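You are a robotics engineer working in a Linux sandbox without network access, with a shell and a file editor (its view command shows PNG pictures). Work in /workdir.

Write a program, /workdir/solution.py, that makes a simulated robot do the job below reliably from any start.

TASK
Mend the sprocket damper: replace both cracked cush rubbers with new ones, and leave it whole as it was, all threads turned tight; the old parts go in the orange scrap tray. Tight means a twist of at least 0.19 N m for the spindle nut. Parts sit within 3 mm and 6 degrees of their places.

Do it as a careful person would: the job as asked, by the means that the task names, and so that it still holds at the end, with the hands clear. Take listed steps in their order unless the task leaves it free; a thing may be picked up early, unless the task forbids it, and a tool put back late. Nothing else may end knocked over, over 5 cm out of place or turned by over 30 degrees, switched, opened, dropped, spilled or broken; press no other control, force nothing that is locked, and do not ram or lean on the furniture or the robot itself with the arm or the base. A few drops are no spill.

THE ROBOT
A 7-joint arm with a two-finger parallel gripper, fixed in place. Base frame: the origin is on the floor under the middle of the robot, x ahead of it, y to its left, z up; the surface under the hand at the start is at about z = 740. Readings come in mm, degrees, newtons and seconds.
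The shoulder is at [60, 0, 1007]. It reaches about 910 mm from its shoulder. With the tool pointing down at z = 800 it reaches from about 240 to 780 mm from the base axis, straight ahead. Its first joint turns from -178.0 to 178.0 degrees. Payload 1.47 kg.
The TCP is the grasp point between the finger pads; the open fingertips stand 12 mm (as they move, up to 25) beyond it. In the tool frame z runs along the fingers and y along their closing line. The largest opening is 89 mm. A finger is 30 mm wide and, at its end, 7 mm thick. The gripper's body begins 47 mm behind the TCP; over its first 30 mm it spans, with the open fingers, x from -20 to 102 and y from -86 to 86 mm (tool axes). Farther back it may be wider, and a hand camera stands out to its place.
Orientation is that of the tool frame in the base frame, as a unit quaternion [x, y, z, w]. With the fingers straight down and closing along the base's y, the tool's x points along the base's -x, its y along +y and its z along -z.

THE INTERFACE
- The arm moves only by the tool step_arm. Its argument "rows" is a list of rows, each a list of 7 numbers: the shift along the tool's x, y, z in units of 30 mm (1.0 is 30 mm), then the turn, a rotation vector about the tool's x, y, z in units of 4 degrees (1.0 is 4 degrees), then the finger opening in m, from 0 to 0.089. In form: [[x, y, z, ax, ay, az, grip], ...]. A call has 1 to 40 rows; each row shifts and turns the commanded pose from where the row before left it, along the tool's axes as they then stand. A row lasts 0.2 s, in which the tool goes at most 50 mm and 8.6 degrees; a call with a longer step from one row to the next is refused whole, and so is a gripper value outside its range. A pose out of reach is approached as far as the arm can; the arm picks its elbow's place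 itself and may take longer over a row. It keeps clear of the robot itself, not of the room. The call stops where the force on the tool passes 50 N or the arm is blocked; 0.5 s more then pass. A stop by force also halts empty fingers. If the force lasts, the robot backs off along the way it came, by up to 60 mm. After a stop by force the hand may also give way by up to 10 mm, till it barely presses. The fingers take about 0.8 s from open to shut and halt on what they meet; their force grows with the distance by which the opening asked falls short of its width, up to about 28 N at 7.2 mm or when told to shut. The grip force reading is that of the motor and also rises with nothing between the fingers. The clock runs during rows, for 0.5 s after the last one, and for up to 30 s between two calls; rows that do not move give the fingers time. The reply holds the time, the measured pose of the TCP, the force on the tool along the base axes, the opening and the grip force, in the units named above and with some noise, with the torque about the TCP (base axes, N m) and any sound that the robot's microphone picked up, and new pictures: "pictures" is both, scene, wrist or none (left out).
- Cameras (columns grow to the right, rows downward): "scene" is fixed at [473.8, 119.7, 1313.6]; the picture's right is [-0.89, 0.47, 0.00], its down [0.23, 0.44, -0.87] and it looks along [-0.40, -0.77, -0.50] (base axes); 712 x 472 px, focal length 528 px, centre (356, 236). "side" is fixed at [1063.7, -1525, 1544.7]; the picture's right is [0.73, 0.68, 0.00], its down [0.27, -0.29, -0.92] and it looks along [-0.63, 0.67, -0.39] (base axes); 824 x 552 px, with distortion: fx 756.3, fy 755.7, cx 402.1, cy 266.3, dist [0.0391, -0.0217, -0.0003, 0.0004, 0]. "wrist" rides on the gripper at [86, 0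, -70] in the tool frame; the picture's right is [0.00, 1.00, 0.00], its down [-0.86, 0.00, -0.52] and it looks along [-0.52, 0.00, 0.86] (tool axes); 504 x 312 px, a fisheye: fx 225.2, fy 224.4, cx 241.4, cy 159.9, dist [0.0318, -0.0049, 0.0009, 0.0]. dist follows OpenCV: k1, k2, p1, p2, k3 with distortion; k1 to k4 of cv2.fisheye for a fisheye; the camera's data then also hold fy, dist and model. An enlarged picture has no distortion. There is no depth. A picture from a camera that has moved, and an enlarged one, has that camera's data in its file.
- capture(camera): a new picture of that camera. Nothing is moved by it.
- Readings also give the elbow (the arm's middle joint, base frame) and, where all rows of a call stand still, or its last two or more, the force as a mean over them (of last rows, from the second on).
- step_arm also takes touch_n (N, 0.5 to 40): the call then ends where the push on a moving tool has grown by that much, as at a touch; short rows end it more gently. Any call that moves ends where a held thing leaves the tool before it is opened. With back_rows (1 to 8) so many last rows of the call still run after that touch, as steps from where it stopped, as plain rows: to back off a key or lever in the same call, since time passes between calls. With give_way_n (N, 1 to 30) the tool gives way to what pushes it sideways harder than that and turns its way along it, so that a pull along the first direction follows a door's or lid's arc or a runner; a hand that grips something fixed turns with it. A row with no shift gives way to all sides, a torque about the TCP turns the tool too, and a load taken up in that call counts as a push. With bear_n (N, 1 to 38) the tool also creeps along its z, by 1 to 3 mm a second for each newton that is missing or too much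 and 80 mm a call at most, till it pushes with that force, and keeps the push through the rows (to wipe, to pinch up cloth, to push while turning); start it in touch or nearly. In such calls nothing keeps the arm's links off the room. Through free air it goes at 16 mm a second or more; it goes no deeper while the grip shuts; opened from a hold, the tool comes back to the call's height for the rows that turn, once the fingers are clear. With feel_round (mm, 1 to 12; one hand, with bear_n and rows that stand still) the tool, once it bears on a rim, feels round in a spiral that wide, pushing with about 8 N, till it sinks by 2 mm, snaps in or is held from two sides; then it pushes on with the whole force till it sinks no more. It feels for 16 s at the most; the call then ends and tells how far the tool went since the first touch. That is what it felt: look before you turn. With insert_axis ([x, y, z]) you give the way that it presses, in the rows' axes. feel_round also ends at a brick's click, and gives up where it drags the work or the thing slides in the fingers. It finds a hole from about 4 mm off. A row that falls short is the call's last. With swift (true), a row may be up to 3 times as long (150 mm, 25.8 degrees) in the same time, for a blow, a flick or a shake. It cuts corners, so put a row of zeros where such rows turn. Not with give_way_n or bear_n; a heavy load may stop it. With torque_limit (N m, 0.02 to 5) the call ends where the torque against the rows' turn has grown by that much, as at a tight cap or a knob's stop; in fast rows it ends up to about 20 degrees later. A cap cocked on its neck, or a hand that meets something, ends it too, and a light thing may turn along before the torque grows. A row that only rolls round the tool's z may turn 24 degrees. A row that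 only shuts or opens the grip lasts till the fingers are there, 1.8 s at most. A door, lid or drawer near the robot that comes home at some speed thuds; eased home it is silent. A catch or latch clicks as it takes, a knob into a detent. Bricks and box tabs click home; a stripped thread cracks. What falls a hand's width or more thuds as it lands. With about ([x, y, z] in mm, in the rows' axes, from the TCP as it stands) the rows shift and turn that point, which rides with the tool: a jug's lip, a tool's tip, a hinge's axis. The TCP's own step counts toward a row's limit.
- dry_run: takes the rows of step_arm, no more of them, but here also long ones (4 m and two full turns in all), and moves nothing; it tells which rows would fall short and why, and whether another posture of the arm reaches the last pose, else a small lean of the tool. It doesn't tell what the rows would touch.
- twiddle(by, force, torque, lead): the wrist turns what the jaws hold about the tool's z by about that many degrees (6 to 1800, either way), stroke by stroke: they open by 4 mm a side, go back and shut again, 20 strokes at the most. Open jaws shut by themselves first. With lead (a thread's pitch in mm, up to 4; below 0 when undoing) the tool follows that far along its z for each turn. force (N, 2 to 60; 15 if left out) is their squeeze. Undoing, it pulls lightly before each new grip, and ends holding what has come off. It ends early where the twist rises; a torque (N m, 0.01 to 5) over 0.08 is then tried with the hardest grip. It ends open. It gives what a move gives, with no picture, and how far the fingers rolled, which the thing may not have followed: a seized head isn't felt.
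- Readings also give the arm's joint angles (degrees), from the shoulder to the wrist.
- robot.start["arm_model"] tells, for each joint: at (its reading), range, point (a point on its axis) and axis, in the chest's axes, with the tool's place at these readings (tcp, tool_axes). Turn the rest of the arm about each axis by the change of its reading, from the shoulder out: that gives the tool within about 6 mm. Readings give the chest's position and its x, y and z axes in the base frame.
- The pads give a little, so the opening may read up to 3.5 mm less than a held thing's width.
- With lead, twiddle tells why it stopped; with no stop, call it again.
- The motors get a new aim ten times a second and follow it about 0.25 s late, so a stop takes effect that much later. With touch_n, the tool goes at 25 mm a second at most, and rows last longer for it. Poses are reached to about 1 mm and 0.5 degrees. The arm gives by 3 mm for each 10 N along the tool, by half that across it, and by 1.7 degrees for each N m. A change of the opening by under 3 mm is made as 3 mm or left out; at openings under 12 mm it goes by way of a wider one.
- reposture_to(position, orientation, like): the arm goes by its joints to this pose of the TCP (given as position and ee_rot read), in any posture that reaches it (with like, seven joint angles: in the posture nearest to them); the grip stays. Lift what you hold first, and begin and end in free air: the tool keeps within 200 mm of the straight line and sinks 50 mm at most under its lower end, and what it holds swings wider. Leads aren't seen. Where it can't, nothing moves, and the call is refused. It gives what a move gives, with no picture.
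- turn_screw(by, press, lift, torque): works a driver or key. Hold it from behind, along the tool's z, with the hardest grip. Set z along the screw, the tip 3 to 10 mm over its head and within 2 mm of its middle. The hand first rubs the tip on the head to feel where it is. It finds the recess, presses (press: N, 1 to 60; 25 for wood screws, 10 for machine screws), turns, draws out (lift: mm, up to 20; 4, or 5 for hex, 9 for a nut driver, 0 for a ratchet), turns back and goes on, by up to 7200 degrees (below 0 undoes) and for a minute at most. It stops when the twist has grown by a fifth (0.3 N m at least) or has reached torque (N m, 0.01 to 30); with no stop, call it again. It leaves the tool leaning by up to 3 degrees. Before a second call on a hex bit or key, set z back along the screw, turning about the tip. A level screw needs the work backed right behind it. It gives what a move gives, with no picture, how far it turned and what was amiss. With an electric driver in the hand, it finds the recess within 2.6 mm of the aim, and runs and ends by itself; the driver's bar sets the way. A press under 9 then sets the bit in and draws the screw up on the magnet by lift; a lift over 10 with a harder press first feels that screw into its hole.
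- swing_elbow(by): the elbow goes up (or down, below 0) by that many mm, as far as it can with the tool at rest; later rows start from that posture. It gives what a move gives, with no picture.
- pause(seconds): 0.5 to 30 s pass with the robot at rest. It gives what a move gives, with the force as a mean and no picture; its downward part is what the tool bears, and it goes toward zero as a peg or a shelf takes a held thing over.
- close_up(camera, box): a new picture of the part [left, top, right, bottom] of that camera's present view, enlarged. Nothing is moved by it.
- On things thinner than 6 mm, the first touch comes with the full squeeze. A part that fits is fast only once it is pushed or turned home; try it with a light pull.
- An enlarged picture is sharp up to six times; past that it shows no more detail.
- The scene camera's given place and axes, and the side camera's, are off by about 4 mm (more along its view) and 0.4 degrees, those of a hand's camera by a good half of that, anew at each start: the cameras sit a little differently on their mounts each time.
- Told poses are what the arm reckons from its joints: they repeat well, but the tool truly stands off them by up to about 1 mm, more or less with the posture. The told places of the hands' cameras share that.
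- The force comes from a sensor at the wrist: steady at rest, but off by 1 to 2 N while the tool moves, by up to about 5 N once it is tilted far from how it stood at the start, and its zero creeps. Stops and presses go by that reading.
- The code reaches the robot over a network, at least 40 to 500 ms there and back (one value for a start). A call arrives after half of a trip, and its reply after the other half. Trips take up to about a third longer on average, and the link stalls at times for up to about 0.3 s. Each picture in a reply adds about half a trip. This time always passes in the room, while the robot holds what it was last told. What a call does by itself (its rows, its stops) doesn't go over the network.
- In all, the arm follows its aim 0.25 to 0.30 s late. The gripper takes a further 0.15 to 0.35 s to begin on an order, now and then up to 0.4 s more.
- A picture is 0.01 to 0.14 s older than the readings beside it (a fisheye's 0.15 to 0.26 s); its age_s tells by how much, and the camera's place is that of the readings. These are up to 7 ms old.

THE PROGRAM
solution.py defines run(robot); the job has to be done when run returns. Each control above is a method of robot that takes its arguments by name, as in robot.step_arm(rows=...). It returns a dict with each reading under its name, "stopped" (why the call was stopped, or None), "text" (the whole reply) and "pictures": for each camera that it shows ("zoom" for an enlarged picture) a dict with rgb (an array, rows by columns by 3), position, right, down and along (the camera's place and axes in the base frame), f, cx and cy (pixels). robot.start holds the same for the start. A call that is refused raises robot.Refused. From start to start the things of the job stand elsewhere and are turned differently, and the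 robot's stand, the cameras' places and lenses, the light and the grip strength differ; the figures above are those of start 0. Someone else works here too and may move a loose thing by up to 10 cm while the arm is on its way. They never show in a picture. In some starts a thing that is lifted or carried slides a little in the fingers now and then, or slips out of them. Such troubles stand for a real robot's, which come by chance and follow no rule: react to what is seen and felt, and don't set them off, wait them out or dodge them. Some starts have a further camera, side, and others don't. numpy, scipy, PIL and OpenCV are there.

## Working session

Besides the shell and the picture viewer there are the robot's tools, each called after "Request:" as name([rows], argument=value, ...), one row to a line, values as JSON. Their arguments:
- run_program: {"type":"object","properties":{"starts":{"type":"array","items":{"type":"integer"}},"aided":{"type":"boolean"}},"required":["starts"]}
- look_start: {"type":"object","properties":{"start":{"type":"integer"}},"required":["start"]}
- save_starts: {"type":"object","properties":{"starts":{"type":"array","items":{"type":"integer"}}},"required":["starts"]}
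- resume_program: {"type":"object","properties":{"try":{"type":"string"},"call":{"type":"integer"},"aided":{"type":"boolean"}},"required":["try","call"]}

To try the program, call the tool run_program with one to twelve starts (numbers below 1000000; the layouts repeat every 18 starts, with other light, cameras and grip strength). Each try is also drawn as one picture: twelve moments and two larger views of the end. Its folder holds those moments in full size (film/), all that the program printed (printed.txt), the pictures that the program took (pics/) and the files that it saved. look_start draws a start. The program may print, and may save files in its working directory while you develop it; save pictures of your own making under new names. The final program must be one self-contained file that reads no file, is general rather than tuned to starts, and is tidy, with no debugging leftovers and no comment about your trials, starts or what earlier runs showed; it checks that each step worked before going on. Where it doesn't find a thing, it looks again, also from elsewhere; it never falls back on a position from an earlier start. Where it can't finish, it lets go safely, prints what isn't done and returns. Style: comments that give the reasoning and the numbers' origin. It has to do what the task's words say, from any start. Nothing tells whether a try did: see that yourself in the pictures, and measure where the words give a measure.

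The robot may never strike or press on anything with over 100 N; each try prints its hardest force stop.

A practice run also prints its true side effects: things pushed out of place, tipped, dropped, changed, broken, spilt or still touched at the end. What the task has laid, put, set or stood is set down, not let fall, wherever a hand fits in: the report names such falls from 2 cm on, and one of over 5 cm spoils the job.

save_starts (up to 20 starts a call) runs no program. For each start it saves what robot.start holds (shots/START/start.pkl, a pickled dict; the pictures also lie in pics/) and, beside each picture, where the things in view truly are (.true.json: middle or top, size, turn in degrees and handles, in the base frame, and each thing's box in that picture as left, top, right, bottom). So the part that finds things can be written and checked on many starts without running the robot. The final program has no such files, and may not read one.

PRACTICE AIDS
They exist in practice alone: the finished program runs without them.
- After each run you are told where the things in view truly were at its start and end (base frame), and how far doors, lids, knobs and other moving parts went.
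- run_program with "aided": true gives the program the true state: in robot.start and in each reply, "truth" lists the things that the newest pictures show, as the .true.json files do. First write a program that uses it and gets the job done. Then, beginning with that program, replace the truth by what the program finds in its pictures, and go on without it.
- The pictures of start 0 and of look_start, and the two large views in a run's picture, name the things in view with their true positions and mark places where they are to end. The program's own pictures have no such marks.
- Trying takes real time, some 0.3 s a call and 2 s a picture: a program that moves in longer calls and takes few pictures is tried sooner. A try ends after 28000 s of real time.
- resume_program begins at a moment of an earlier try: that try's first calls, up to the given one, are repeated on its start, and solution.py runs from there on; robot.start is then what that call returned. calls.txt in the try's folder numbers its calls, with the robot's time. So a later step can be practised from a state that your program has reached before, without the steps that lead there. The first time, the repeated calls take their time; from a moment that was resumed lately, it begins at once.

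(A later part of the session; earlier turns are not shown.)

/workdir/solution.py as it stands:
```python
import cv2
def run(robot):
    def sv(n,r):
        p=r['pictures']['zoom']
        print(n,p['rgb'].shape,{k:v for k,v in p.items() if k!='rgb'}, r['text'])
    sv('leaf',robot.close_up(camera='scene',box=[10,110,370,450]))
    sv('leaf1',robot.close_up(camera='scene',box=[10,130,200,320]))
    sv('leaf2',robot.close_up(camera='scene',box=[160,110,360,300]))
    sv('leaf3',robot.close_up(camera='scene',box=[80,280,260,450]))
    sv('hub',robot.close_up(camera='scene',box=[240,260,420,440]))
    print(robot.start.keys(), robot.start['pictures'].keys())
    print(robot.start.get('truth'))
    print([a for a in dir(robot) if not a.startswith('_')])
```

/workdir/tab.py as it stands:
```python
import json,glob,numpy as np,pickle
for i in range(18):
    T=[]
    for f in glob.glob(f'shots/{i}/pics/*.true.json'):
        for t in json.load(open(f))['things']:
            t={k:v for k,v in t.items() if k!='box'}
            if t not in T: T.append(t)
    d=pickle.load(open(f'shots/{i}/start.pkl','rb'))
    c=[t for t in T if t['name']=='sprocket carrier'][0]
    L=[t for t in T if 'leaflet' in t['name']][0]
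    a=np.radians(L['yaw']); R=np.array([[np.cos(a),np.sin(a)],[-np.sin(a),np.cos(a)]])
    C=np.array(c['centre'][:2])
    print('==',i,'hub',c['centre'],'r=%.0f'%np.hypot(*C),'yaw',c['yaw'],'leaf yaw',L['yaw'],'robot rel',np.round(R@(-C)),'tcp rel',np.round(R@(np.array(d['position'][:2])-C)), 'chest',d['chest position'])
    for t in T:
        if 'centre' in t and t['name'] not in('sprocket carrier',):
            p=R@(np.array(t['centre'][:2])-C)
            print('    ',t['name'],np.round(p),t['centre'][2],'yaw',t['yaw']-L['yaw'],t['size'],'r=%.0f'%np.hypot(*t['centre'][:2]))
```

```bash
cd /workdir && ls -R runs | head -60; cat runs/002_start4/calls.txt; sed -i 's/L=\[t for t in T if .leaflet. in t\[.name.\]\]\[0\]/L=([t for t in T if "leaflet" in t["name"]] or [c])[0]/; s/a=np.radians(L\[.yaw.\])/a=np.radians(c["yaw"])/; s/t\[.yaw.\]-L\[.yaw.\]/(t["yaw"]-c["yaw"]+180)%360-180/' tab.py; python3 tab.py | grep -v -E "spacer|washer|nut" | sed 's/\[30.0, 30.0, 26.0\]//; s/cush rubber//'
```

```text
runs:
002_start4

runs/002_start4:
calls.txt
film
film.png
pics
printed.txt
solution.py

runs/002_start4/film:
00_0s.png
01_0s.png
02_0s.png
03_0s.png
04_0s.png
05_0s.png
06_1s.png
07_1s.png
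08_1s.png
09_1s.png
10_1s.png
11_1s.png

runs/002_start4/pics:
000_scene.json
000_scene.png
000_side.json
000_side.png
000_wrist.json
000_wrist.png
001_zoom.json
001_zoom.png
002_zoom.json
002_zoom.png
003_zoom.json
003_zoom.png
004_zoom.json
004_zoom.png
005_zoom.json
005_zoom.png
1 0.1 s close_up
2 0.3 s close_up
3 0.5 s close_up
4 0.7 s close_up
5 0.9 s close_up
== 0 hub [65.0, -580.0, 840.0] r=584 yaw 90.0 leaf yaw 90.0 robot rel [580.  65.] tcp rel [229. -29.] chest [0.1, 0.1, 1007.2]
     black  [ 111. -128.] 753.0 yaw -179.0  r=507
     black  [-26. -35.] 819.0 yaw 0.0  r=614
     black  [ 284. -140.] 753.0 yaw -160.0  r=360
     black  [42. 14.] 819.0 yaw 0.0  r=540
     cracked  [-42.  14.] 819.0 yaw 0.0  r=624
     cracked  [ 26. -35.] 819.0 yaw 0.0  r=563
     orange scrap tray [186. -24.] 755.0 yaw -4.0 [130.0, 110.0, 30.0] r=404
     sprocket damper leaflet [ 83. 201.] 873.0 yaw 0.0 [420.0, 193.0, 265.0] r=515
== 1 hub [480.0, -435.0, 840.0] r=648 yaw 180.0 leaf yaw 179.0 robot rel [ 480. -435.] tcp rel [300.  33.] chest [0.1, 0.1, 1007.1]
     black  [206. -92.] 753.0 yaw -95.0  r=439
     black  [-26. -36.] 819.0 yaw 0.0  r=644
     black  [  18. -146.] 753.0 yaw -170.0  r=545
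     black  [42. 14.] 819.0 yaw 0.0  r=627
     cracked  [ 26. -36.] 819.0 yaw 0.0  r=604
     orange scrap tray [220.  28.] 755.0 yaw 1.0 [130.0, 110.0, 30.0] r=531
     sprocket damper leaflet [ 49. 212.] 873.0 yaw -1.0 [420.0, 193.0, 265.0] r=777
== 2 hub [463.0, 293.0, 840.0] r=548 yaw -45.0 leaf yaw -47.0 robot rel [-120. -535.] tcp rel [-87. -39.] chest [0.0, -0.0, 1007.1]
     black  [ 143. -202.] 753.0 yaw 118.0  r=424
     black  [-25. -35.] 819.0 yaw 0.0  r=508
     black  [  80. -156.] 753.0 yaw -148.0  r=428
     black  [42. 13.] 819.0 yaw 0.0  r=571
     cracked  [ 25. -35.] 819.0 yaw 0.0  r=520
     sprocket damper leaflet [-11. 202.] 873.0 yaw -2.0 [420.0, 193.0, 265.0] r=744
     orange scrap tray [190. -49.] 755.0 yaw -3.0 [130.0, 110.0, 30.0] r=576
== 3 hub [492.0, -329.0, 840.0] r=592 yaw 135.0 leaf yaw 135.0 robot rel [581. 115.] tcp rel [317. -66.] chest [0.1, -0.1, 1007.1]
     black  [ 249. -130.] 753.0 yaw -177.0  r=413
     black  [-25. -35.] 819.0 yaw 0.0  r=624
     black  [ 122. -122.] 753.0 yaw 89.0  r=516
     black  [42. 14.] 819.0 yaw 0.0  r=548
     cracked  [-41.  14.] 819.0 yaw 0.0  r=630
     cracked  [ 27. -35.] 819.0 yaw 0.0  r=574
     orange scrap tray [202.  -1.] 755.0 yaw 3.0 [130.0, 110.0, 30.0] r=396
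== 4 hub [152.0, -605.0, 840.0] r=624 yaw -135.0 leaf yaw -135.0 robot rel [-320. -535.] tcp rel [ -34. -262.] chest [0.1, -0.1, 1006.8]
     black  [  96. -177.] 753.0 yaw -154.0  r=550
     black  [-26. -36.] 819.0 yaw 0.0  r=579
     black  [ 216. -180.] 753.0 yaw -98.0  r=643
     black  [42. 13.] 819.0 yaw 0.0  r=657
     cracked  [-42.  13.] 819.0 yaw 0.0  r=615
     cracked  [ 25. -35.] 819.0 yaw 0.0  r=608
== 5 hub [480.0, -435.0, 840.0] r=648 yaw 180.0 leaf yaw 180.0 robot rel [ 480. -435.] tcp rel [447. -68.] chest [0.0, -0.1, 1007.1]
     black  [ 252. -108.] 753.0 yaw -126.0  r=399
     black  [-26. -35.] 819.0 yaw 0.0  r=645
     black  [ 196. -122.] 753.0 yaw -17.0  r=423
     black  [42. 14.] 819.0 yaw 0.0  r=627
     cracked  [ 26. -36.] 819.0 yaw 0.0  r=604
     orange scrap tray [204.  36.] 755.0 yaw -12.0 [130.0, 110.0, 30.0] r=546
== 6 hub [585.0, 230.0, 840.0] r=629 yaw -90.0 leaf yaw -89.0 robot rel [ 230. -585.] tcp rel [ -19. -113.] chest [0.0, 0.1, 1007.1]
     black  [ 226. -154.] 753.0 yaw -97.0  r=431
     black  [-26. -36.] 819.0 yaw 0.0  r=606
     black  [ -32. -148.] 753.0 yaw -129.0  r=510
     black  [42. 14.] 819.0 yaw 0.0  r=628
     cracked  [ 26. -36.] 819.0 yaw 0.0  r=586
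     sprocket damper leaflet [ -6. 208.] 873.0 yaw 1.0 [420.0, 193.0, 265.0] r=827
     orange scrap tray [195.   1.] 755.0 yaw 11.0 [130.0, 110.0, 30.0] r=587
== 7 hub [435.0, 480.0, 840.0] r=648 yaw -90.0 leaf yaw -90.0 robot rel [ 480. -435.] tcp rel [419. -48.] chest [0.1, 0.1, 1007.0]
     black  [ 153. -144.] 753.0 yaw -105.0  r=438
     black  [-26. -36.] 819.0 yaw 0.0  r=644
     black  [ 265. -191.] 753.0 yaw -103.0  r=325
     black  [42. 14.] 819.0 yaw 0.0  r=627
     cracked  [ 26. -36.] 819.0 yaw 0.0  r=604
== 8 hub [435.0, 480.0, 840.0] r=648 yaw -90.0 leaf yaw -88.0 robot rel [ 480. -435.] tcp rel [199.  14.] chest [0.1, 0.1, 1007.1]
     black  [ 178. -159.] 753.0 yaw -135.0  r=409
     black  [-26. -36.] 819.0 yaw 0.0  r=644
     black  [  58. -163.] 753.0 yaw -100.0  r=502
     black  [42. 14.] 819.0 yaw 0.0  r=627
     cracked  [-42.  14.] 819.0 yaw 0.0  r=689
     cracked  [ 26. -36.] 819.0 yaw 0.0  r=604
     orange scrap tray [226.   2.] 755.0 yaw 2.0 [130.0, 110.0, 30.0] r=505
     sprocket damper leaflet [  1. 200.] 873.0 yaw 2.0 [420.0, 193.0, 265.0] r=795
== 9 hub [70.0, 585.0, 840.0] r=589 yaw 0.0 leaf yaw 0.0 robot rel [ -70. -585.] tcp rel [-184. -122.] chest [0.1, -0.0, 1007.2]
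     black  [ 254. -153.] 753.0 yaw -77.0  r=540
     black  [-26. -36.] 819.0 yaw 0.0  r=551
     black  [  88. -125.] 753.0 yaw -71.0  r=486
     black  [42. 14.] 819.0 yaw 0.0  r=609
     cracked  [ 26. -36.] 819.0 yaw 0.0  r=557
== 10 hub [585.0, 230.0, 840.0] r=629 yaw -90.0 leaf yaw -90.0 robot rel [ 230. -585.] tcp rel [-198. -266.] chest [0.1, 0.0, 1007.0]
     black  [123. -89.] 753.0 yaw -49.0  r=507
     black  [-26. -36.] 819.0 yaw 0.0  r=606
     black  [104.  73.] 753.0 yaw 96.0  r=670
     black  [42. 14.] 819.0 yaw 0.0  r=628
     cracked  [-42.  14.] 819.0 yaw 0.0  r=658
     cracked  [ 26. -36.] 819.0 yaw 0.0  r=586
== 11 hub [630.0, 115.0, 840.0] r=640 yaw 180.0 leaf yaw 180.0 robot rel [630. 115.] tcp rel [ 360. -243.] chest [-0.1, 0.1, 1007.0]
     black  [195. -86.] 753.0 yaw 90.0  r=479
     black  [-26. -35.] 819.0 yaw 0.0  r=673
     black  [ 161. -152.] 753.0 yaw -65.0  r=540
     black  [42. 14.] 819.0 yaw 0.0  r=597
     cracked  [-42.  14.] 819.0 yaw 0.0  r=680
     cracked  [ 26. -35.] 819.0 yaw 0.0  r=622
== 12 hub [492.0, -329.0, 840.0] r=592 yaw 135.0 leaf yaw 135.0 robot rel [581. 115.] tcp rel [ 351. -202.] chest [0.1, 0.2, 1006.9]
     black  [ 278. -131.] 753.0 yaw -28.0  r=390
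     black  [-25. -35.] 819.0 yaw 0.0  r=624
     black  [ 225. -127.] 753.0 yaw 91.0  r=430
     black  [42. 14.] 819.0 yaw 0.0  r=548
     cracked  [-41.  14.] 819.0 yaw 0.0  r=630
     cracked  [ 27. -35.] 819.0 yaw 0.0  r=574
     orange scrap tray [206. -14.] 755.0 yaw 5.0 [130.0, 110.0, 30.0] r=396
== 13 hub [485.0, 330.0, 840.0] r=587 yaw -90.0 leaf yaw -90.0 robot rel [ 330. -485.] tcp rel [ 215. -111.] chest [-0.2, 0.0, 1007.0]
     black  [ -13. -137.] 753.0 yaw -45.0  r=489
     black  [-26. -36.] 819.0 yaw 0.0  r=573
     black  [ 177. -162.] 753.0 yaw 51.0  r=357
     cracked  [-42.  14.] 819.0 yaw 0.0  r=622
     orange scrap tray [187. -24.] 755.0 yaw -159.0 [130.0, 110.0, 30.0] r=483
== 14 hub [223.0, -604.0, 840.0] r=644 yaw -135.0 leaf yaw -135.0 robot rel [-269. -585.] tcp rel [-116. -243.] chest [-0.1, 0.1, 1007.1]
     black  [ 126. -123.] 753.0 yaw 152.0  r=608
     black  [-25. -35.] 819.0 yaw 0.0  r=601
     black  [ 270. -139.] 753.0 yaw 46.0  r=700
     cracked  [-42.  13.] 819.0 yaw 0.0  r=640
     cracked  [ 26. -35.] 819.0 yaw 0.0  r=625
== 15 hub [630.0, 115.0, 840.0] r=640 yaw 180.0 leaf yaw 180.0 robot rel [630. 115.] tcp rel [207. 116.] chest [0.1, 0.0, 1006.9]
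     black  [ -35. -132.] 753.0 yaw -96.0  r=709
     black  [-26. -35.] 819.0 yaw 0.0  r=673
     black  [130. -96.] 753.0 yaw -77.0  r=543
     black  [42. 14.] 819.0 yaw 0.0  r=597
     cracked  [-42.  14.] 819.0 yaw 0.0  r=680
     cracked  [ 26. -35.] 819.0 yaw 0.0  r=622
     sprocket damper leaflet [ 12. 213.] 873.0 yaw 0.0 [420.0, 193.0, 265.0] r=626
     orange scrap tray [189.  21.] 755.0 yaw -164.0 [130.0, 110.0, 30.0] r=451
== 16 hub [492.0, -399.0, 840.0] r=633 yaw 135.0 leaf yaw 137.0 robot rel [630.  66.] tcp rel [200. -67.] chest [0.0, -0.0, 1007.0]
     black  [  56. -142.] 753.0 yaw -174.0  r=611
     black  [-26. -35.] 819.0 yaw 0.0  r=664
     black  [ 265. -141.] 753.0 yaw 99.0  r=419
     black  [42. 14.] 819.0 yaw 0.0  r=590
     cracked  [-42.  15.] 819.0 yaw 0.0  r=674
     cracked  [ 26. -35.] 819.0 yaw 0.0  r=612
     orange scrap tray [209.   3.] 755.0 yaw 47.0 [130.0, 110.0, 30.0] r=425
     sprocket damper leaflet [ 31. 216.] 873.0 yaw 2.0 [420.0, 193.0, 265.0] r=618
== 17 hub [329.0, 562.0, 840.0] r=651 yaw -135.0 leaf yaw -135.0 robot rel [630. 165.] tcp rel [ 380. -155.] chest [0.2, 0.0, 1006.7]
     black  [  49. -132.] 753.0 yaw 70.0  r=653
     black  [-26. -36.] 819.0 yaw 0.0  r=686
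     black  [ -72. -167.] 753.0 yaw 108.0  r=777
     black  [42. 13.] 819.0 yaw 0.0  r=607
     cracked  [-42.  13.] 819.0 yaw 0.0  r=689
     cracked  [ 26. -36.] 819.0 yaw 0.0  r=636
     orange scrap tray [192. -90.] 755.0 yaw 9.0 [130.0, 110.0, 30.0] r=507
```

View /workdir/runs/002_start4/pics/001_zoom.png

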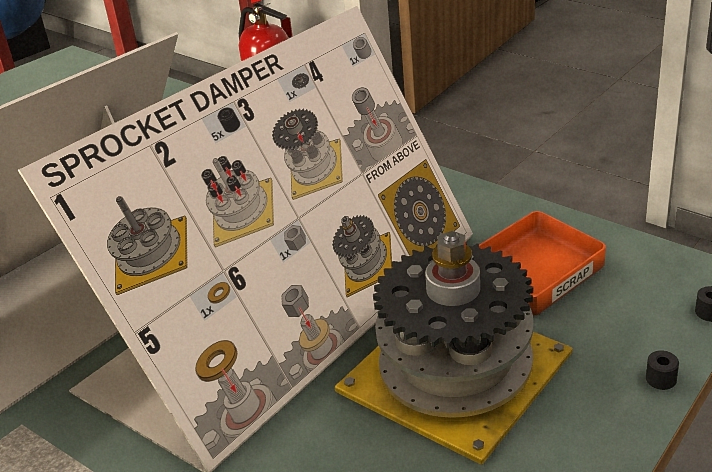

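View /workdir/runs/002_start4/pics/002_zoom.png

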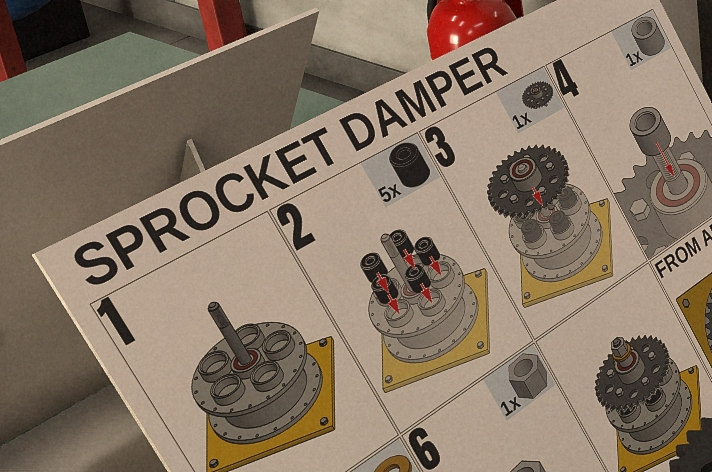

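View /workdir/runs/002_start4/pics/003_zoom.png

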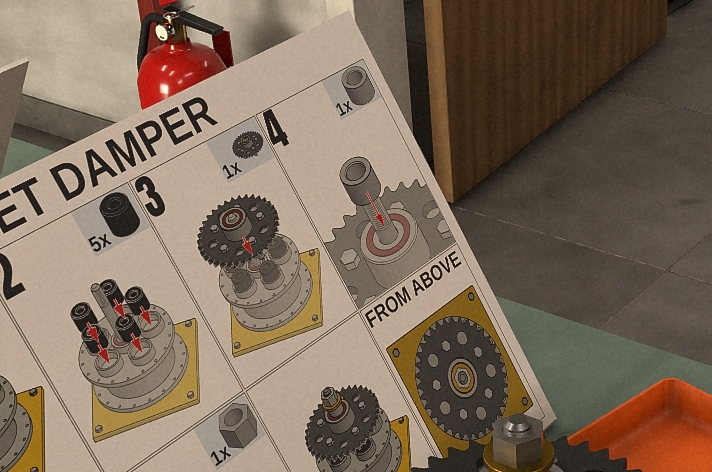

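View /workdir/runs/002_start4/pics/005_zoom.png

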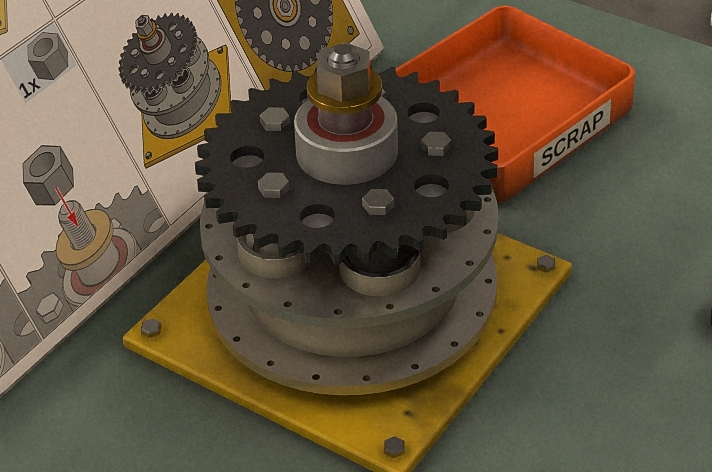

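```bash
mkdir -p /workdir/dev && cd /workdir && cat > dev/base.py <<'E'
import numpy as np, cv2, pickle, time
from scipy.spatial.transform import Rotation as Rot
np.set_printoptions(precision=2, suppress=True, linewidth=160)
def down(psi, lean=0.0):
    a=np.radians(psi)
    R=np.array([[np.cos(a),np.sin(a),0],[np.sin(a),-np.cos(a),0],[0,0,-1.0]])
    return R@Rot.from_euler('y',lean,degrees=True).as_matrix()
class Arm:
    def __init__(s,robot):
        s.r=robot; s.last=robot.start; s.grip=min(0.089,robot.start['finger_gap']/1000)
    @property
    def p(s): return np.array(s.last['position'],float)
    @property
    def R(s): return Rot.from_quat(s.last['ee_rot']).as_matrix()
    @property
    def psi(s): R=s.R; return np.degrees(np.arctan2(R[1,0],R[0,0]))
    def show(s,tag=''):
        l=s.last
        print(tag,'t',l['t'],'p',l['position'],'psi %.1f'%s.psi,'z',s.R[:,2].round(3),'F',l['ft_force'],'T',l['wrist_torque'],'gap',l['finger_gap'],l['gripper_force'],'q',l['joint angles'],'stop',l['stopped'])
    def rows(s,p,R,step=30,turn=8,grip=None):
        p0,R0=s.p,s.R
        rv=Rot.from_matrix(R0.T@R).as_rotvec()
        n=max(1,int(np.ceil(max(np.linalg.norm(p-p0)/step,np.degrees(np.linalg.norm(rv))/turn))))
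        out=[];Rk=R0
        for k in range(n):
            out.append([*(Rk.T@(p-p0)/n/30),*(np.degrees(rv)/n/4),s.grip])
            Rk=Rk@Rot.from_rotvec(rv/n).as_matrix()
        return [[float(v) for v in r] for r in out]
    def go(s,p=None,R=None,step=30,turn=8,grip=None,still=0,tag='go',**kw):
        if grip is not None: s.grip=grip/1000
        p=s.p if p is None else np.array(p,float); R=s.R if R is None else R
        rows=s.rows(p,R,step,turn)+[[0]*6+[s.grip]]*still
        for i in range(0,len(rows),40):
            s.last=s.r.step_arm(rows=rows[i:i+40],**kw)
            if s.last['stopped']: break
        s.show(tag); return s.last
    def jaw(s,g,n=1,**kw):
        s.grip=g/1000
        s.last=s.r.step_arm(rows=[[0]*6+[s.grip]]*n,**kw); s.show('jaw %g'%g); return s.last
def truth(r,name): return [t for t in r['truth'] if name in t['name']]
E
cat > dev/e1.py <<'E'
def run(robot):
    a=Arm(robot)
    c=np.array(truth(robot.start,'carrier')[0]['centre'])
    print(c)
    a.go([c[0],c[1],1000],down(180),pictures='both')
    print(a.last['text'])
    r=robot.close_up(camera='wrist',box=[141,60,341,260]); print(r['text'],{k:v for k,v in r['pictures']['zoom'].items() if k!='rgb'}, r['pictures']['zoom']['rgb'].shape)
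    r=robot.close_up(camera='wrist',box=[0,0,504,312]); print(r['text'],{k:v for k,v in r['pictures']['zoom'].items() if k!='rgb'})
    a.go([c[0]+86,c[1],1000],down(180),pictures='wrist')
    r=robot.close_up(camera='wrist',box=[141,0,341,130]); print(r['text'],{k:v for k,v in r['pictures']['zoom'].items() if k!='rgb'})
    a.go([c[0]+40,c[1],940],down(180),pictures='wrist')
    r=robot.close_up(camera='wrist',box=[141,0,341,200]); print(r['text'],{k:v for k,v in r['pictures']['zoom'].items() if k!='rgb'})
    a.go([c[0]+40,c[1],1000],down(180))
    # fingertip reach against the bench
    s=np.array([c[0]+170,c[1]-20])
    a.go([*s,1000],down(0+1e-3) if False else down(270))
    a.go([*s,790],down(270),pictures='both')
    for g in [89,70,56,45,36,30,24,12,0]:
        a.jaw(g)
        a.go([*s,740],down(270),step=2,touch_n=3,tag='touch')
        print(a.last['text'])
        a.last=robot.pause(seconds=0.5); a.show('pause')
        a.go([*s,780],down(270))
    a.jaw(30,pictures='both')
    robot.close_up(camera='scene',box=[200,130,420,330])
    robot.close_up(camera='side',box=[270,270,450,450])
E
cat dev/base.py dev/e1.py > solution.py
```

```text
(no output)
```

Request:
run_program(starts=[0], aided=true)

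```text
start 0: the program ran to its end; ended at 70 s after 49 calls; force stops 0; side effects: none; picture: runs/003_start0/film.png
truly, at the start (base frame, mm): black cush rubber middle [193.0, -469.0, 753.0], turned -89.0 degrees; black cush rubber middle [100.0, -606.0, 819.0], turned 90.0 degrees; black cush rubber middle [205.0, -296.0, 753.0], turned -70.0 degrees; black cush rubber middle [51.0, -538.0, 819.0], turned 90.0 degrees; sprocket carrier middle [65.0, -580.0, 840.0], turned 90.0 degrees; wheel spacer middle [65.0, -580.0, 874.0], turned 90.0 degrees; spindle washer middle [65.0, -580.0, 884.0], turned 90.0 degrees; spindle nut middle [65.0, -580.0, 893.0], turned 90.0 degrees; cracked cush rubber middle [51.0, -622.0, 819.0], turned 90.0 degrees; cracked cush rubber middle [100.0, -554.0, 819.0], turned 90.0 degrees; w scrap top [89.0, -394.0, 744.0], turned 86.0 degrees; orange scrap tray middle [89.0, -394.0, 755.0], turned 86.0 degrees; sprocket damper leaflet middle [-136.0, -497.0, 873.0], turned 90.0 degrees
truly, at the end (base frame, mm): black cush rubber middle [193.0, -469.0, 753.0], turned -89.0 degrees; black cush rubber middle [100.0, -606.0, 819.0], turned 90.0 degrees; black cush rubber middle [205.0, -296.0, 753.0], turned -70.0 degrees; black cush rubber middle [51.0, -538.0, 819.0], turned 90.0 degrees; sprocket carrier middle [65.0, -580.0, 840.0], turned 90.0 degrees; wheel spacer middle [65.0, -580.0, 874.0], turned 90.0 degrees; spindle washer middle [65.0, -580.0, 884.0], turned 90.0 degrees; spindle nut middle [65.0, -580.0, 893.0], turned 90.0 degrees; cracked cush rubber middle [51.0, -622.0, 819.0], turned 90.0 degrees; cracked cush rubber middle [100.0, -554.0, 819.0], turned 90.0 degrees; w scrap top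 [89.0, -394.0, 744.0], turned 86.0 degrees; orange scrap tray middle [89.0, -394.0, 755.0], turned 86.0 degrees; sprocket damper leaflet middle [-136.0, -497.0, 873.0], turned 90.0 degrees
ng as the tool got
t: 60.5
position: [234.5, -599.7, 764.9]
ee_rot: [-0.707, 0.708, 0.001, -0.001]
ft_force: [0.0, 0.6, 0.9]
wrist_torque: [-0.02, 0.0, 0.02]
finger_gap: 12.0
gripper_force: 0.0
joint angles: [-80.1, 44.3, 8.1, 87.6, -7.7, 48.7, 20.9]
elbow: [109.0, -237.0, 1180.1]
joints allow a turn about the tool's z of: [180.0, -220.0]
chest position: [0.1, 0.1, 1007.2]
chest axes: [[1.0, 0.0, 0.0], [0.0, 1.0, 0.0], [0.0, 0.0, 1.0]]
stopped in row 11: the force on the tool changed by as much as was asked; the commanded pose now lies on the row's line, as far along as the tool got
pause t 61.5 p [234.6, -599.7, 765.0] psi -90.1 z [-0. -0. -1.] F [0.1, 0.3, 0.5] T [-0.04, 0.02, 0.02] gap 12.0 0.1 q [-80.1, 44.3, 8.1, 87.7, -7.7, 48.6, 20.9] stop None
go t 62.3 p [235.9, -599.4, 779.8] psi -89.7 z [ 0.  0. -1.] F [0.5, 0.0, 0.5] T [0.01, 0.05, 0.01] gap 12.0 0.0 q [-80.2, 42.8, 8.4, 87.4, -7.3, 50.3, 20.3] stop None
jaw 0 t 63.5 p [235.5, -599.7, 779.9] psi -89.6 z [ 0.  0. -1.] F [-0.1, 0.3, 0.4] T [-0.05, -0.01, 0.0] gap 0.0 22.5 q [-80.3, 42.9, 8.4, 87.4, -7.2, 50.3, 20.1] stop None
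touch t 66.2 p [235.0, -600.2, 764.1] psi -90.1 z [ 0.  0. -1.] F [0.0, 0.6, 0.7] T [-0.05, 0.0, 0.0] gap 0.0 22.4 q [-80.0, 44.6, 7.9, 87.2, -7.1, 48.8, 20.5] stop stopped in row 11: the force on the tool changed by as much as was asked; the commanded pose now lies on the row's line, as far along as the tool got
t: 66.2
position: [235.0, -600.2, 764.1]
ee_rot: [-0.707, 0.708, 0.001, 0.002]
ft_force: [0.0, 0.6, 0.7]
wrist_torque: [-0.05, 0.0, 0.0]
finger_gap: 0.0
gripper_force: 22.4
joint angles: [-80.0, 44.6, 7.9, 87.2, -7.1, 48.8, 20.5]
elbow: [109.0, -238.0, 1178.8]
joints allow a turn about the tool's z of: [180.0, -220.0]
chest position: [0.1, 0.1, 1007.2]
chest axes: [[1.0, 0.0, 0.0], [0.0, 1.0, 0.0], [0.0, 0.0, 1.0]]
stopped in row 11: the force on the tool changed by as much as was asked; the commanded pose now lies on the row's line, as far along as the tool got
pause t 67.2 p [235.1, -600.3, 764.1] psi -90.1 z [ 0.  0. -1.] F [0.0, 0.4, 0.2] T [-0.06, 0.0, 0.0] gap 0.0 22.6 q [-80.0, 44.6, 7.9, 87.2, -7.1, 48.8, 20.5] stop None
go t 68.2 p [235.1, -599.7, 779.6] psi -90.1 z [ 0.  0. -1.] F [-0.1, 0.3, 0.6] T [-0.06, -0.02, 0.0] gap 0.0 22.7 q [-80.0, 42.9, 7.9, 87.4, -6.8, 50.4, 20.3] stop None
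jaw 30 t 69.6 p [235.2, -599.8, 779.7] psi -90.1 z [ 0.  0. -1.] F [0.0, 0.3, 0.3] T [-0.04, -0.01, 0.0] gap 30.0 0.0 q [-80.0, 42.9, 7.9, 87.3, -6.8, 50.4, 20.3] stop None
```

```bash
cd /workdir; grep -E "^(go|jaw|touch|pause|[0-9.]+ times)" runs/003_start0/printed.txt | cut -c1-230; ls runs/003_start0/pics | grep png; head -30 runs/003_start0/printed.txt | cut -c1-400
```

```text
go t 3.2 p [65.9, -580.6, 1001.3] psi 180.0 z [ 0.  0. -1.] F [0.1, 0.1, 0.0] T [-0.02, 0.01, 0.0] gap 88.8 0.0 q [-85.0, 21.1, -5.5, 83.9, 2.1, 75.2, 89.3] stop None
2.20 times; it has an f, cx and cy of its own {'position': array([ -19.9, -581.2, 1072. ]), 'right': array([ 0.,  1., -0.]), 'down': array([ 0.86, -0.  ,  0.52]), 'along': array([ 0.52, -0.  , -0.86]), 'f': 495.9, 'cx': 252.9, 'cy
0.52 times; it has an f, cx and cy of its own {'position': array([ -19.9, -581.2, 1072. ]), 'right': array([ 0.,  1., -0.]), 'down': array([ 0.86, -0.  ,  0.52]), 'along': array([ 0.52, -0.  , -0.86]), 'f': 117.5, 'cx': 251.8, 'cy
go t 5.4 p [149.6, -579.6, 999.1] psi 180.0 z [ 0.  0. -1.] F [-0.2, 0.3, 0.2] T [-0.04, -0.03, 0.0] gap 88.8 0.1 q [-80.5, 22.4, -0.9, 82.3, 0.4, 75.4, 98.6] stop None
1.96 times; it has an f, cx and cy of its own {'position': array([  63.8, -580.2, 1069.7]), 'right': array([ 0.,  1., -0.]), 'down': array([ 0.86, -0.  ,  0.52]), 'along': array([ 0.52, -0.  , -0.86]), 'f': 441.5, 'cx': 253.1, 'cy
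go t 7.5 p [106.1, -580.7, 940.1] psi -179.9 z [-0. -0. -1.] F [0.1, 0.1, 0.0] T [-0.02, 0.01, 0.0] gap 88.8 0.1 q [-82.9, 22.8, -3.0, 91.5, 1.0, 65.5, 93.8] stop None
1.96 times; it has an f, cx and cy of its own {'position': array([  20.5, -581.1, 1011.2]), 'right': array([-0.  ,  1.  , -0.01]), 'down': array([0.86, 0.  , 0.52]), 'along': array([ 0.52, -0.  , -0.86]), 'f': 441.5, 'cx': 253.1, 
go t 8.6 p [104.8, -579.7, 999.2] psi -179.9 z [ 0. -0. -1.] F [0.2, 0.0, -0.2] T [0.0, 0.02, -0.01] gap 88.8 0.2 q [-82.5, 21.1, -3.9, 84.3, 1.5, 74.6, 93.4] stop None
go t 11.5 p [235.1, -600.6, 1001.4] psi -90.3 z [ 0.  0. -1.] F [0.2, 0.2, 0.7] T [-0.04, 0.03, 0.0] gap 88.8 0.1 q [-81.5, 32.3, 11.8, 67.5, -6.3, 80.8, 19.9] stop None
go t 14.5 p [235.0, -600.0, 790.4] psi -89.9 z [-0. -0. -1.] F [0.3, 0.0, 0.1] T [0.0, 0.04, 0.0] gap 88.8 0.1 q [-83.0, 42.2, 12.0, 87.2, -10.6, 51.7, 22.4] stop None
jaw 89 t 15.4 p [235.0, -600.0, 790.3] psi -89.9 z [-0. -0. -1.] F [0.3, 0.1, 0.1] T [-0.01, 0.05, 0.0] gap 88.8 0.1 q [-83.0, 42.2, 12.0, 87.1, -10.6, 51.7, 22.4] stop None
touch t 20.3 p [234.7, -599.8, 752.2] psi -89.8 z [ 0. -0. -1.] F [0.3, 0.0, 0.8] T [-0.01, 0.03, 0.01] gap 88.8 0.1 q [-82.5, 45.8, 11.1, 87.9, -10.7, 47.1, 22.4] stop stopped in row 22: the force on the tool changed by as much a
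pause t 21.4 p [234.6, -599.8, 752.2] psi -89.8 z [ 0.   -0.01 -1.  ] F [0.4, 0.2, 0.7] T [-0.02, 0.05, 0.0] gap 88.8 0.0 q [-82.6, 45.8, 11.1, 87.9, -10.7, 47.1, 22.4] stop None
go t 22.1 p [234.9, -599.0, 779.4] psi -89.8 z [ 0.  0. -1.] F [0.2, 0.0, 0.1] T [0.0, 0.01, 0.0] gap 88.8 0.0 q [-82.7, 43.2, 11.4, 87.3, -9.7, 50.7, 21.8] stop None
jaw 70 t 23.3 p [234.4, -600.4, 779.7] psi -89.8 z [ 0.  0. -1.] F [0.4, 0.0, -0.1] T [0.0, 0.06, -0.01] gap 70.0 0.0 q [-82.7, 43.4, 11.4, 87.0, -9.7, 50.9, 21.7] stop None
touch t 26.4 p [235.3, -600.9, 758.6] psi -89.8 z [ 0.  0. -1.] F [0.1, 0.0, 0.5] T [-0.04, 0.02, 0.01] gap 70.0 0.3 q [-82.2, 45.5, 10.7, 86.9, -9.9, 48.7, 21.9] stop stopped in row 13: the force on the tool changed by as much as
pause t 27.4 p [235.2, -600.7, 758.6] psi -89.8 z [ 0.  0. -1.] F [0.0, 0.1, 0.4] T [-0.03, 0.01, 0.0] gap 70.0 0.2 q [-82.2, 45.5, 10.7, 87.0, -9.9, 48.6, 21.8] stop None
go t 28.4 p [234.8, -599.2, 779.5] psi -90.2 z [-0. -0. -1.] F [0.2, 0.0, 0.1] T [0.0, 0.04, -0.01] gap 70.0 0.1 q [-82.0, 42.9, 10.6, 87.6, -9.5, 50.3, 22.0] stop None
jaw 56 t 29.6 p [234.8, -599.1, 779.5] psi -90.2 z [-0. -0. -1.] F [0.2, 0.1, 0.1] T [-0.02, 0.04, 0.0] gap 56.0 0.0 q [-82.0, 42.9, 10.6, 87.6, -9.5, 50.3, 22.0] stop None
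touch t 32.4 p [234.8, -599.5, 761.8] psi -90.2 z [-0. -0. -1.] F [0.1, 0.4, 0.6] T [-0.01, 0.01, 0.01] gap 56.0 0.1 q [-81.7, 44.8, 10.1, 87.6, -9.6, 48.5, 22.0] stop stopped in row 11: the force on the tool changed by as much as
pause t 33.5 p [234.8, -599.6, 761.8] psi -90.2 z [-0. -0. -1.] F [0.2, 0.3, 0.3] T [-0.03, 0.03, 0.0] gap 56.0 0.1 q [-81.7, 44.8, 10.1, 87.6, -9.6, 48.4, 22.0] stop None
go t 34.2 p [235.3, -599.8, 779.6] psi -90.2 z [-0. -0. -1.] F [0.4, 0.1, 0.2] T [-0.02, 0.07, 0.0] gap 56.0 0.1 q [-81.6, 43.0, 10.2, 87.4, -9.1, 50.3, 21.8] stop None
jaw 45 t 35.4 p [235.4, -600.0, 779.8] psi -90.2 z [-0. -0. -1.] F [0.3, 0.4, 0.3] T [-0.06, 0.04, 0.0] gap 44.8 0.2 q [-81.6, 43.0, 10.2, 87.4, -9.1, 50.3, 21.8] stop None
touch t 38.1 p [235.3, -599.9, 763.3] psi -90.2 z [ 0.  0. -1.] F [0.0, 0.7, 0.6] T [-0.03, 0.01, 0.01] gap 44.8 0.1 q [-81.3, 44.7, 9.7, 87.4, -9.2, 48.7, 21.8] stop stopped in row 11: the force on the tool changed by as much as 
pause t 39.2 p [235.3, -600.0, 763.3] psi -90.2 z [-0. -0. -1.] F [0.0, 0.4, 0.2] T [-0.03, 0.02, 0.01] gap 44.8 0.1 q [-81.3, 44.7, 9.7, 87.5, -9.2, 48.6, 21.8] stop None
go t 40.0 p [234.6, -599.6, 778.8] psi -90.2 z [-0. -0. -1.] F [0.3, 0.2, 0.2] T [-0.03, 0.04, 0.0] gap 44.8 0.0 q [-81.4, 42.9, 9.7, 87.6, -8.8, 50.2, 21.5] stop None
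jaw 36 t 41.2 p [234.3, -599.5, 780.2] psi -89.6 z [-0. -0. -1.] F [0.4, 0.3, 0.2] T [-0.04, 0.05, 0.0] gap 36.0 0.0 q [-81.5, 42.8, 9.8, 87.6, -8.8, 50.3, 21.0] stop None
touch t 43.8 p [235.1, -600.0, 764.5] psi -90.2 z [-0.  0. -1.] F [0.0, 0.3, 0.8] T [0.0, 0.01, 0.01] gap 36.0 0.1 q [-81.0, 44.6, 9.3, 87.4, -8.7, 48.8, 21.5] stop stopped in row 10: the force on the tool changed by as much as wa
pause t 44.9 p [235.0, -599.9, 764.5] psi -90.2 z [-0.  0. -1.] F [0.1, 0.1, 0.4] T [-0.01, 0.0, 0.0] gap 36.0 0.1 q [-81.0, 44.5, 9.3, 87.5, -8.8, 48.7, 21.6] stop None
go t 45.6 p [235.0, -599.3, 779.6] psi -89.7 z [ 0.  0. -1.] F [0.3, 0.6, 0.4] T [-0.08, 0.01, 0.01] gap 36.0 0.0 q [-81.3, 42.9, 9.6, 87.5, -8.2, 50.4, 20.7] stop None
jaw 30 t 46.8 p [234.7, -600.1, 779.7] psi -89.7 z [ 0.  0. -1.] F [0.3, 0.2, 0.1] T [-0.04, 0.04, 0.0] gap 30.0 0.0 q [-81.3, 43.1, 9.6, 87.3, -8.2, 50.4, 20.6] stop None
touch t 49.4 p [235.2, -600.1, 764.8] psi -90.2 z [ 0.  0. -1.] F [0.3, 0.5, 0.7] T [-0.03, 0.08, -0.01] gap 30.0 0.2 q [-80.8, 44.6, 9.0, 87.2, -8.1, 49.0, 21.1] stop stopped in row 10: the force on the tool changed by as much as
pause t 50.4 p [235.2, -600.2, 764.8] psi -90.2 z [ 0.  0. -1.] F [0.4, 0.3, 0.2] T [-0.03, 0.08, 0.0] gap 30.0 0.0 q [-80.9, 44.6, 9.0, 87.2, -8.1, 49.0, 21.1] stop None
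go t 51.2 p [234.9, -600.1, 779.5] psi -89.6 z [-0. -0. -1.] F [0.0, 0.2, 0.1] T [-0.04, 0.01, 0.0] gap 30.0 0.1 q [-80.8, 42.9, 9.0, 87.5, -8.1, 50.1, 20.7] stop None
jaw 24 t 52.4 p [234.7, -600.3, 779.6] psi -89.6 z [-0. -0. -1.] F [0.2, 0.2, 0.3] T [-0.03, 0.02, 0.01] gap 24.0 0.0 q [-80.8, 42.9, 9.0, 87.5, -8.1, 50.1, 20.7] stop None
touch t 54.8 p [234.8, -600.0, 764.9] psi -90.1 z [-0. -0. -1.] F [0.2, 0.4, 0.7] T [-0.03, 0.03, 0.0] gap 24.0 0.1 q [-80.4, 44.4, 8.5, 87.5, -8.1, 48.7, 21.1] stop stopped in row 9: the force on the tool changed by as much as wa
pause t 55.9 p [234.8, -600.1, 764.9] psi -90.1 z [-0. -0. -1.] F [0.1, 0.2, 0.5] T [-0.04, 0.02, 0.01] gap 24.0 0.1 q [-80.4, 44.4, 8.5, 87.5, -8.1, 48.6, 21.2] stop None
go t 56.6 p [234.6, -599.1, 779.3] psi -90.1 z [-0. -0. -1.] F [-0.1, 0.2, -0.1] T [-0.03, -0.03, 0.01] gap 24.0 0.1 q [-80.4, 42.7, 8.6, 87.7, -7.7, 50.0, 21.0] stop None
jaw 12 t 57.8 p [234.7, -599.4, 780.0] psi -90.1 z [-0. -0. -1.] F [0.2, 0.3, 0.0] T [-0.04, 0.02, 0.01] gap 12.0 0.1 q [-80.4, 42.8, 8.5, 87.6, -7.7, 50.2, 20.9] stop None
touch t 60.5 p [234.5, -599.7, 764.9] psi -90.1 z [-0.  0. -1.] F [0.0, 0.6, 0.9] T [-0.02, 0.0, 0.02] gap 12.0 0.0 q [-80.1, 44.3, 8.1, 87.6, -7.7, 48.7, 20.9] stop stopped in row 11: the force on the tool changed by as much as w
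pause t 61.5 p [234.6, -599.7, 765.0] psi -90.1 z [-0. -0. -1.] F [0.1, 0.3, 0.5] T [-0.04, 0.02, 0.02] gap 12.0 0.1 q [-80.1, 44.3, 8.1, 87.7, -7.7, 48.6, 20.9] stop None
go t 62.3 p [235.9, -599.4, 779.8] psi -89.7 z [ 0.  0. -1.] F [0.5, 0.0, 0.5] T [0.01, 0.05, 0.01] gap 12.0 0.0 q [-80.2, 42.8, 8.4, 87.4, -7.3, 50.3, 20.3] stop None
jaw 0 t 63.5 p [235.5, -599.7, 779.9] psi -89.6 z [ 0.  0. -1.] F [-0.1, 0.3, 0.4] T [-0.05, -0.01, 0.0] gap 0.0 22.5 q [-80.3, 42.9, 8.4, 87.4, -7.2, 50.3, 20.1] stop None
touch t 66.2 p [235.0, -600.2, 764.1] psi -90.1 z [ 0.  0. -1.] F [0.0, 0.6, 0.7] T [-0.05, 0.0, 0.0] gap 0.0 22.4 q [-80.0, 44.6, 7.9, 87.2, -7.1, 48.8, 20.5] stop stopped in row 11: the force on the tool changed by as much as wa
pause t 67.2 p [235.1, -600.3, 764.1] psi -90.1 z [ 0.  0. -1.] F [0.0, 0.4, 0.2] T [-0.06, 0.0, 0.0] gap 0.0 22.6 q [-80.0, 44.6, 7.9, 87.2, -7.1, 48.8, 20.5] stop None
go t 68.2 p [235.1, -599.7, 779.6] psi -90.1 z [ 0.  0. -1.] F [-0.1, 0.3, 0.6] T [-0.06, -0.02, 0.0] gap 0.0 22.7 q [-80.0, 42.9, 7.9, 87.4, -6.8, 50.4, 20.3] stop None
jaw 30 t 69.6 p [235.2, -599.8, 779.7] psi -90.1 z [ 0.  0. -1.] F [0.0, 0.3, 0.3] T [-0.04, -0.01, 0.0] gap 30.0 0.0 q [-80.0, 42.9, 7.9, 87.3, -6.8, 50.4, 20.3] stop None
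000_scene.png
000_side.png
000_wrist.png
001_scene.png
001_wrist.png
002_zoom.png
003_zoom.png
004_wrist.png
005_zoom.png
006_wrist.png
007_zoom.png
011_scene.png
011_wrist.png
057_scene.png
057_wrist.png
058_zoom.png
059_zoom.png
[  65. -580.  840.]
go t 3.2 p [65.9, -580.6, 1001.3] psi 180.0 z [ 0.  0. -1.] F [0.1, 0.1, 0.0] T [-0.02, 0.01, 0.0] gap 88.8 0.0 q [-85.0, 21.1, -5.5, 83.9, 2.1, 75.2, 89.3] stop None
t: 3.2
position: [65.9, -580.6, 1001.3]
ee_rot: [0.0, 1.0, 0.001, 0.0]
ft_force: [0.1, 0.1, 0.0]
wrist_torque: [-0.02, 0.01, 0.0]
finger_gap: 88.8
gripper_force: 0.0
joint angles: [-85.0, 21.1, -5.5, 83.9, 2.1, 75.2, 89.3]
elbow: [67.8, -154.0, 1261.1]
joints allow a turn about the tool's z of: [90.0, -290.0]
chest position: [0.1, 0.1, 1007.2]
chest axes: [[1.0, 0.0, 0.0], [0.0, 1.0, 0.0], [0.0, 0.0, 1.0]]
2.20 times; it has an f, cx and cy of its own {'position': array([ -19.9, -581.2, 1072. ]), 'right': array([ 0.,  1., -0.]), 'down': array([ 0.86, -0.  ,  0.52]), 'along': array([ 0.52, -0.  , -0.86]), 'f': 495.9, 'cx': 252.9, 'cy': 251.6, 'age_s': 0.221} (504, 504, 3)
0.52 times; it has an f, cx and cy of its own {'position': array([ -19.9, -581.2, 1072. ]), 'right': array([ 0.,  1., -0.]), 'down': array([ 0.86, -0.  ,  0.52]), 'along': array([ 0.52, -0.  , -0.86]), 'f': 117.5, 'cx': 251.8, 'cy': 251.8, 'age_s': 0.225}
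go t 5.4 p [149.6, -579.6, 999.1] psi 180.0 z [ 0.  0. -1.] F [-0.2, 0.3, 0.2] T [-0.04, -0.03, 0.0] gap 88.8 0.1 q [-80.5, 22.4, -0.9, 82.3, 0.4, 75.4, 98.6] stop None
1.96 times; it has an f, cx and cy of its own {'position': array([  63.8, -580.2, 1069.7]), 'right': array([ 0.,  1., -0.]), 'down': array([ 0.86, -0.  ,  0.52]), 'along': array([ 0.52, -0.  , -0.86]), 'f': 441.5, 'cx': 253.1, 'cy': 483.7, 'age_s': 0.25}
go t 7.5 p [106.1, -580.7, 940.1] psi -179.9 z [-0. -0. -1.] F [0.1, 0.1, 0.0] T [-0.02, 0.01, 0.0] gap 88.8 0.1 q [-82.9, 22.8, -3.0, 91.5, 1.0, 65.5, 93.8] stop None
1.96 times; it has an f, cx and cy of its own {'position': array([  20.5, -581.1, 1011.2]), 'right': array([-0.  ,  1.  , -0.01]), 'down': array([0.86, 0.  , 0.52]), 'along': array([ 0.52, -0.  , -0.86]), 'f': 441.5, 'cx': 253.1, 'cy': 411.8, 'age_s': 0.222}
go t 8.6 p [104.8, -579.7, 999.2] psi -179.9 z [ 0. -0. -1.] F [0.2, 0.0, -0.2] T [0.0, 0.02, -0.01] gap 88.8 0.2 q [-82.5, 21.1, -3.9, 84.3, 1.5, 74.6, 93.4] stop None
go t 11.5 p [235.1, -600.6, 1001.4] psi -90.3 z [ 0.  0. -1.] F [0.2, 0.2, 0.7] T [-0.04, 0.03, 0.0] gap 88.8 0.1 q [-81.5, 32.3, 11.8, 67.5, -6.3, 80.8, 19.9] stop None
go t 14.5 p [235.0, -600.0, 790.4] psi -89.9 z [-0. -0. -1.] F [0.3, 0.0, 0.1] T [0.0, 0.04, 0.0] gap 88.8 0.1 q [-83.0, 42.2, 12.0, 87.2, -10.6, 51.7, 22.4] stop None
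jaw 89 t 15.4 p [235.0, -600.0, 790.3] psi -89.9 z [-0. -0. -1.] F [0.3, 0.1, 0.1] T [-0.01, 0.05, 0.0] gap 88.8 0.1 q [-83.0, 42.2, 12.0, 87.1, -10.6, 51.7, 22.4] stop None
touch t 20.3 p [234.7, -599.8, 752.2] psi -89.8 z [ 0. -0. -1.] F [0.3, 0.0, 0.8] T [-0.01, 0.03, 0.01] gap 88.8 0.1 q [-82.5, 45.8, 11.1, 87.9, -10.7, 47.1, 22.4] stop stopped in row 22: the force on the tool changed by as much as was asked; the commanded pose now lies on the row's line, as far along as the tool got
t: 20.3
position: [234.7, -599.8, 752.2]
ee_rot: [0.708, -0.706, 0.002, 0.001]
ft_force: [0.3, 0.0, 0.8]
wrist_torque: [-0.01, 0.03, 0.01]
```

View /workdir/runs/003_start0/film.png

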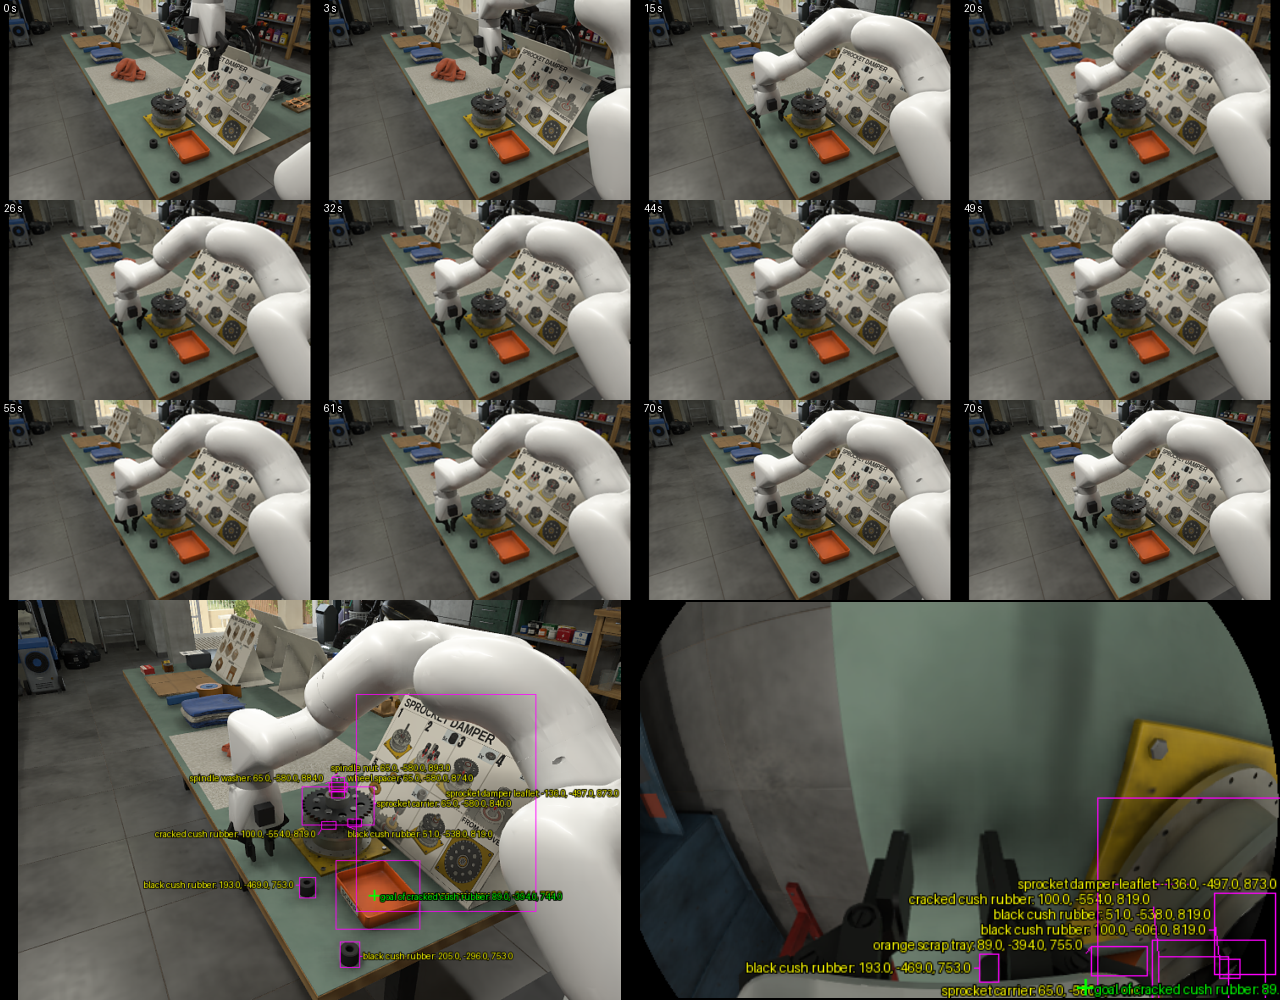

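```bash
cd /workdir && cat > dev/mont.py <<'E'
import sys,cv2,numpy as np
# usage: mont.py out cols height files...
out,cols,H=sys.argv[1],int(sys.argv[2]),int(sys.argv[3])
ims=[]
for f in sys.argv[4:]:
    im=cv2.imread(f); s=H/im.shape[0]
    im=cv2.resize(im,None,fx=s,fy=s,interpolation=cv2.INTER_CUBIC if s>1 else cv2.INTER_AREA)
    cv2.putText(im,f.split('/')[-1][:-4],(4,16),0,0.5,(0,255,255),1); ims.append(im)
rows=[np.hstack([cv2.resize(i,(i.shape[1],H)) for i in ims[k:k+cols]]) for k in range(0,len(ims),cols)]
W=max(r.shape[1] for r in rows)
cv2.imwrite(out,np.vstack([np.pad(r,((0,0),(0,W-r.shape[1]),(0,0))) for r in rows]))
E
P=runs/003_start0/pics; python3 dev/mont.py pics/m1.png 3 504 $P/001_wrist.png $P/002_zoom.png $P/003_zoom.png $P/005_zoom.png $P/007_zoom.png $P/058_zoom.png; cat $P/005_zoom.json
```

```text
{"position": [63.8, -580.2, 1069.7], "right": [0.0009, 1.0, -0.0002], "down": [0.8552, -0.0007, 0.5182], "along": [0.5182, -0.0006, -0.8552], "f": 441.5, "cx": 253.1, "cy": 483.7, "age_s": 0.25}
```

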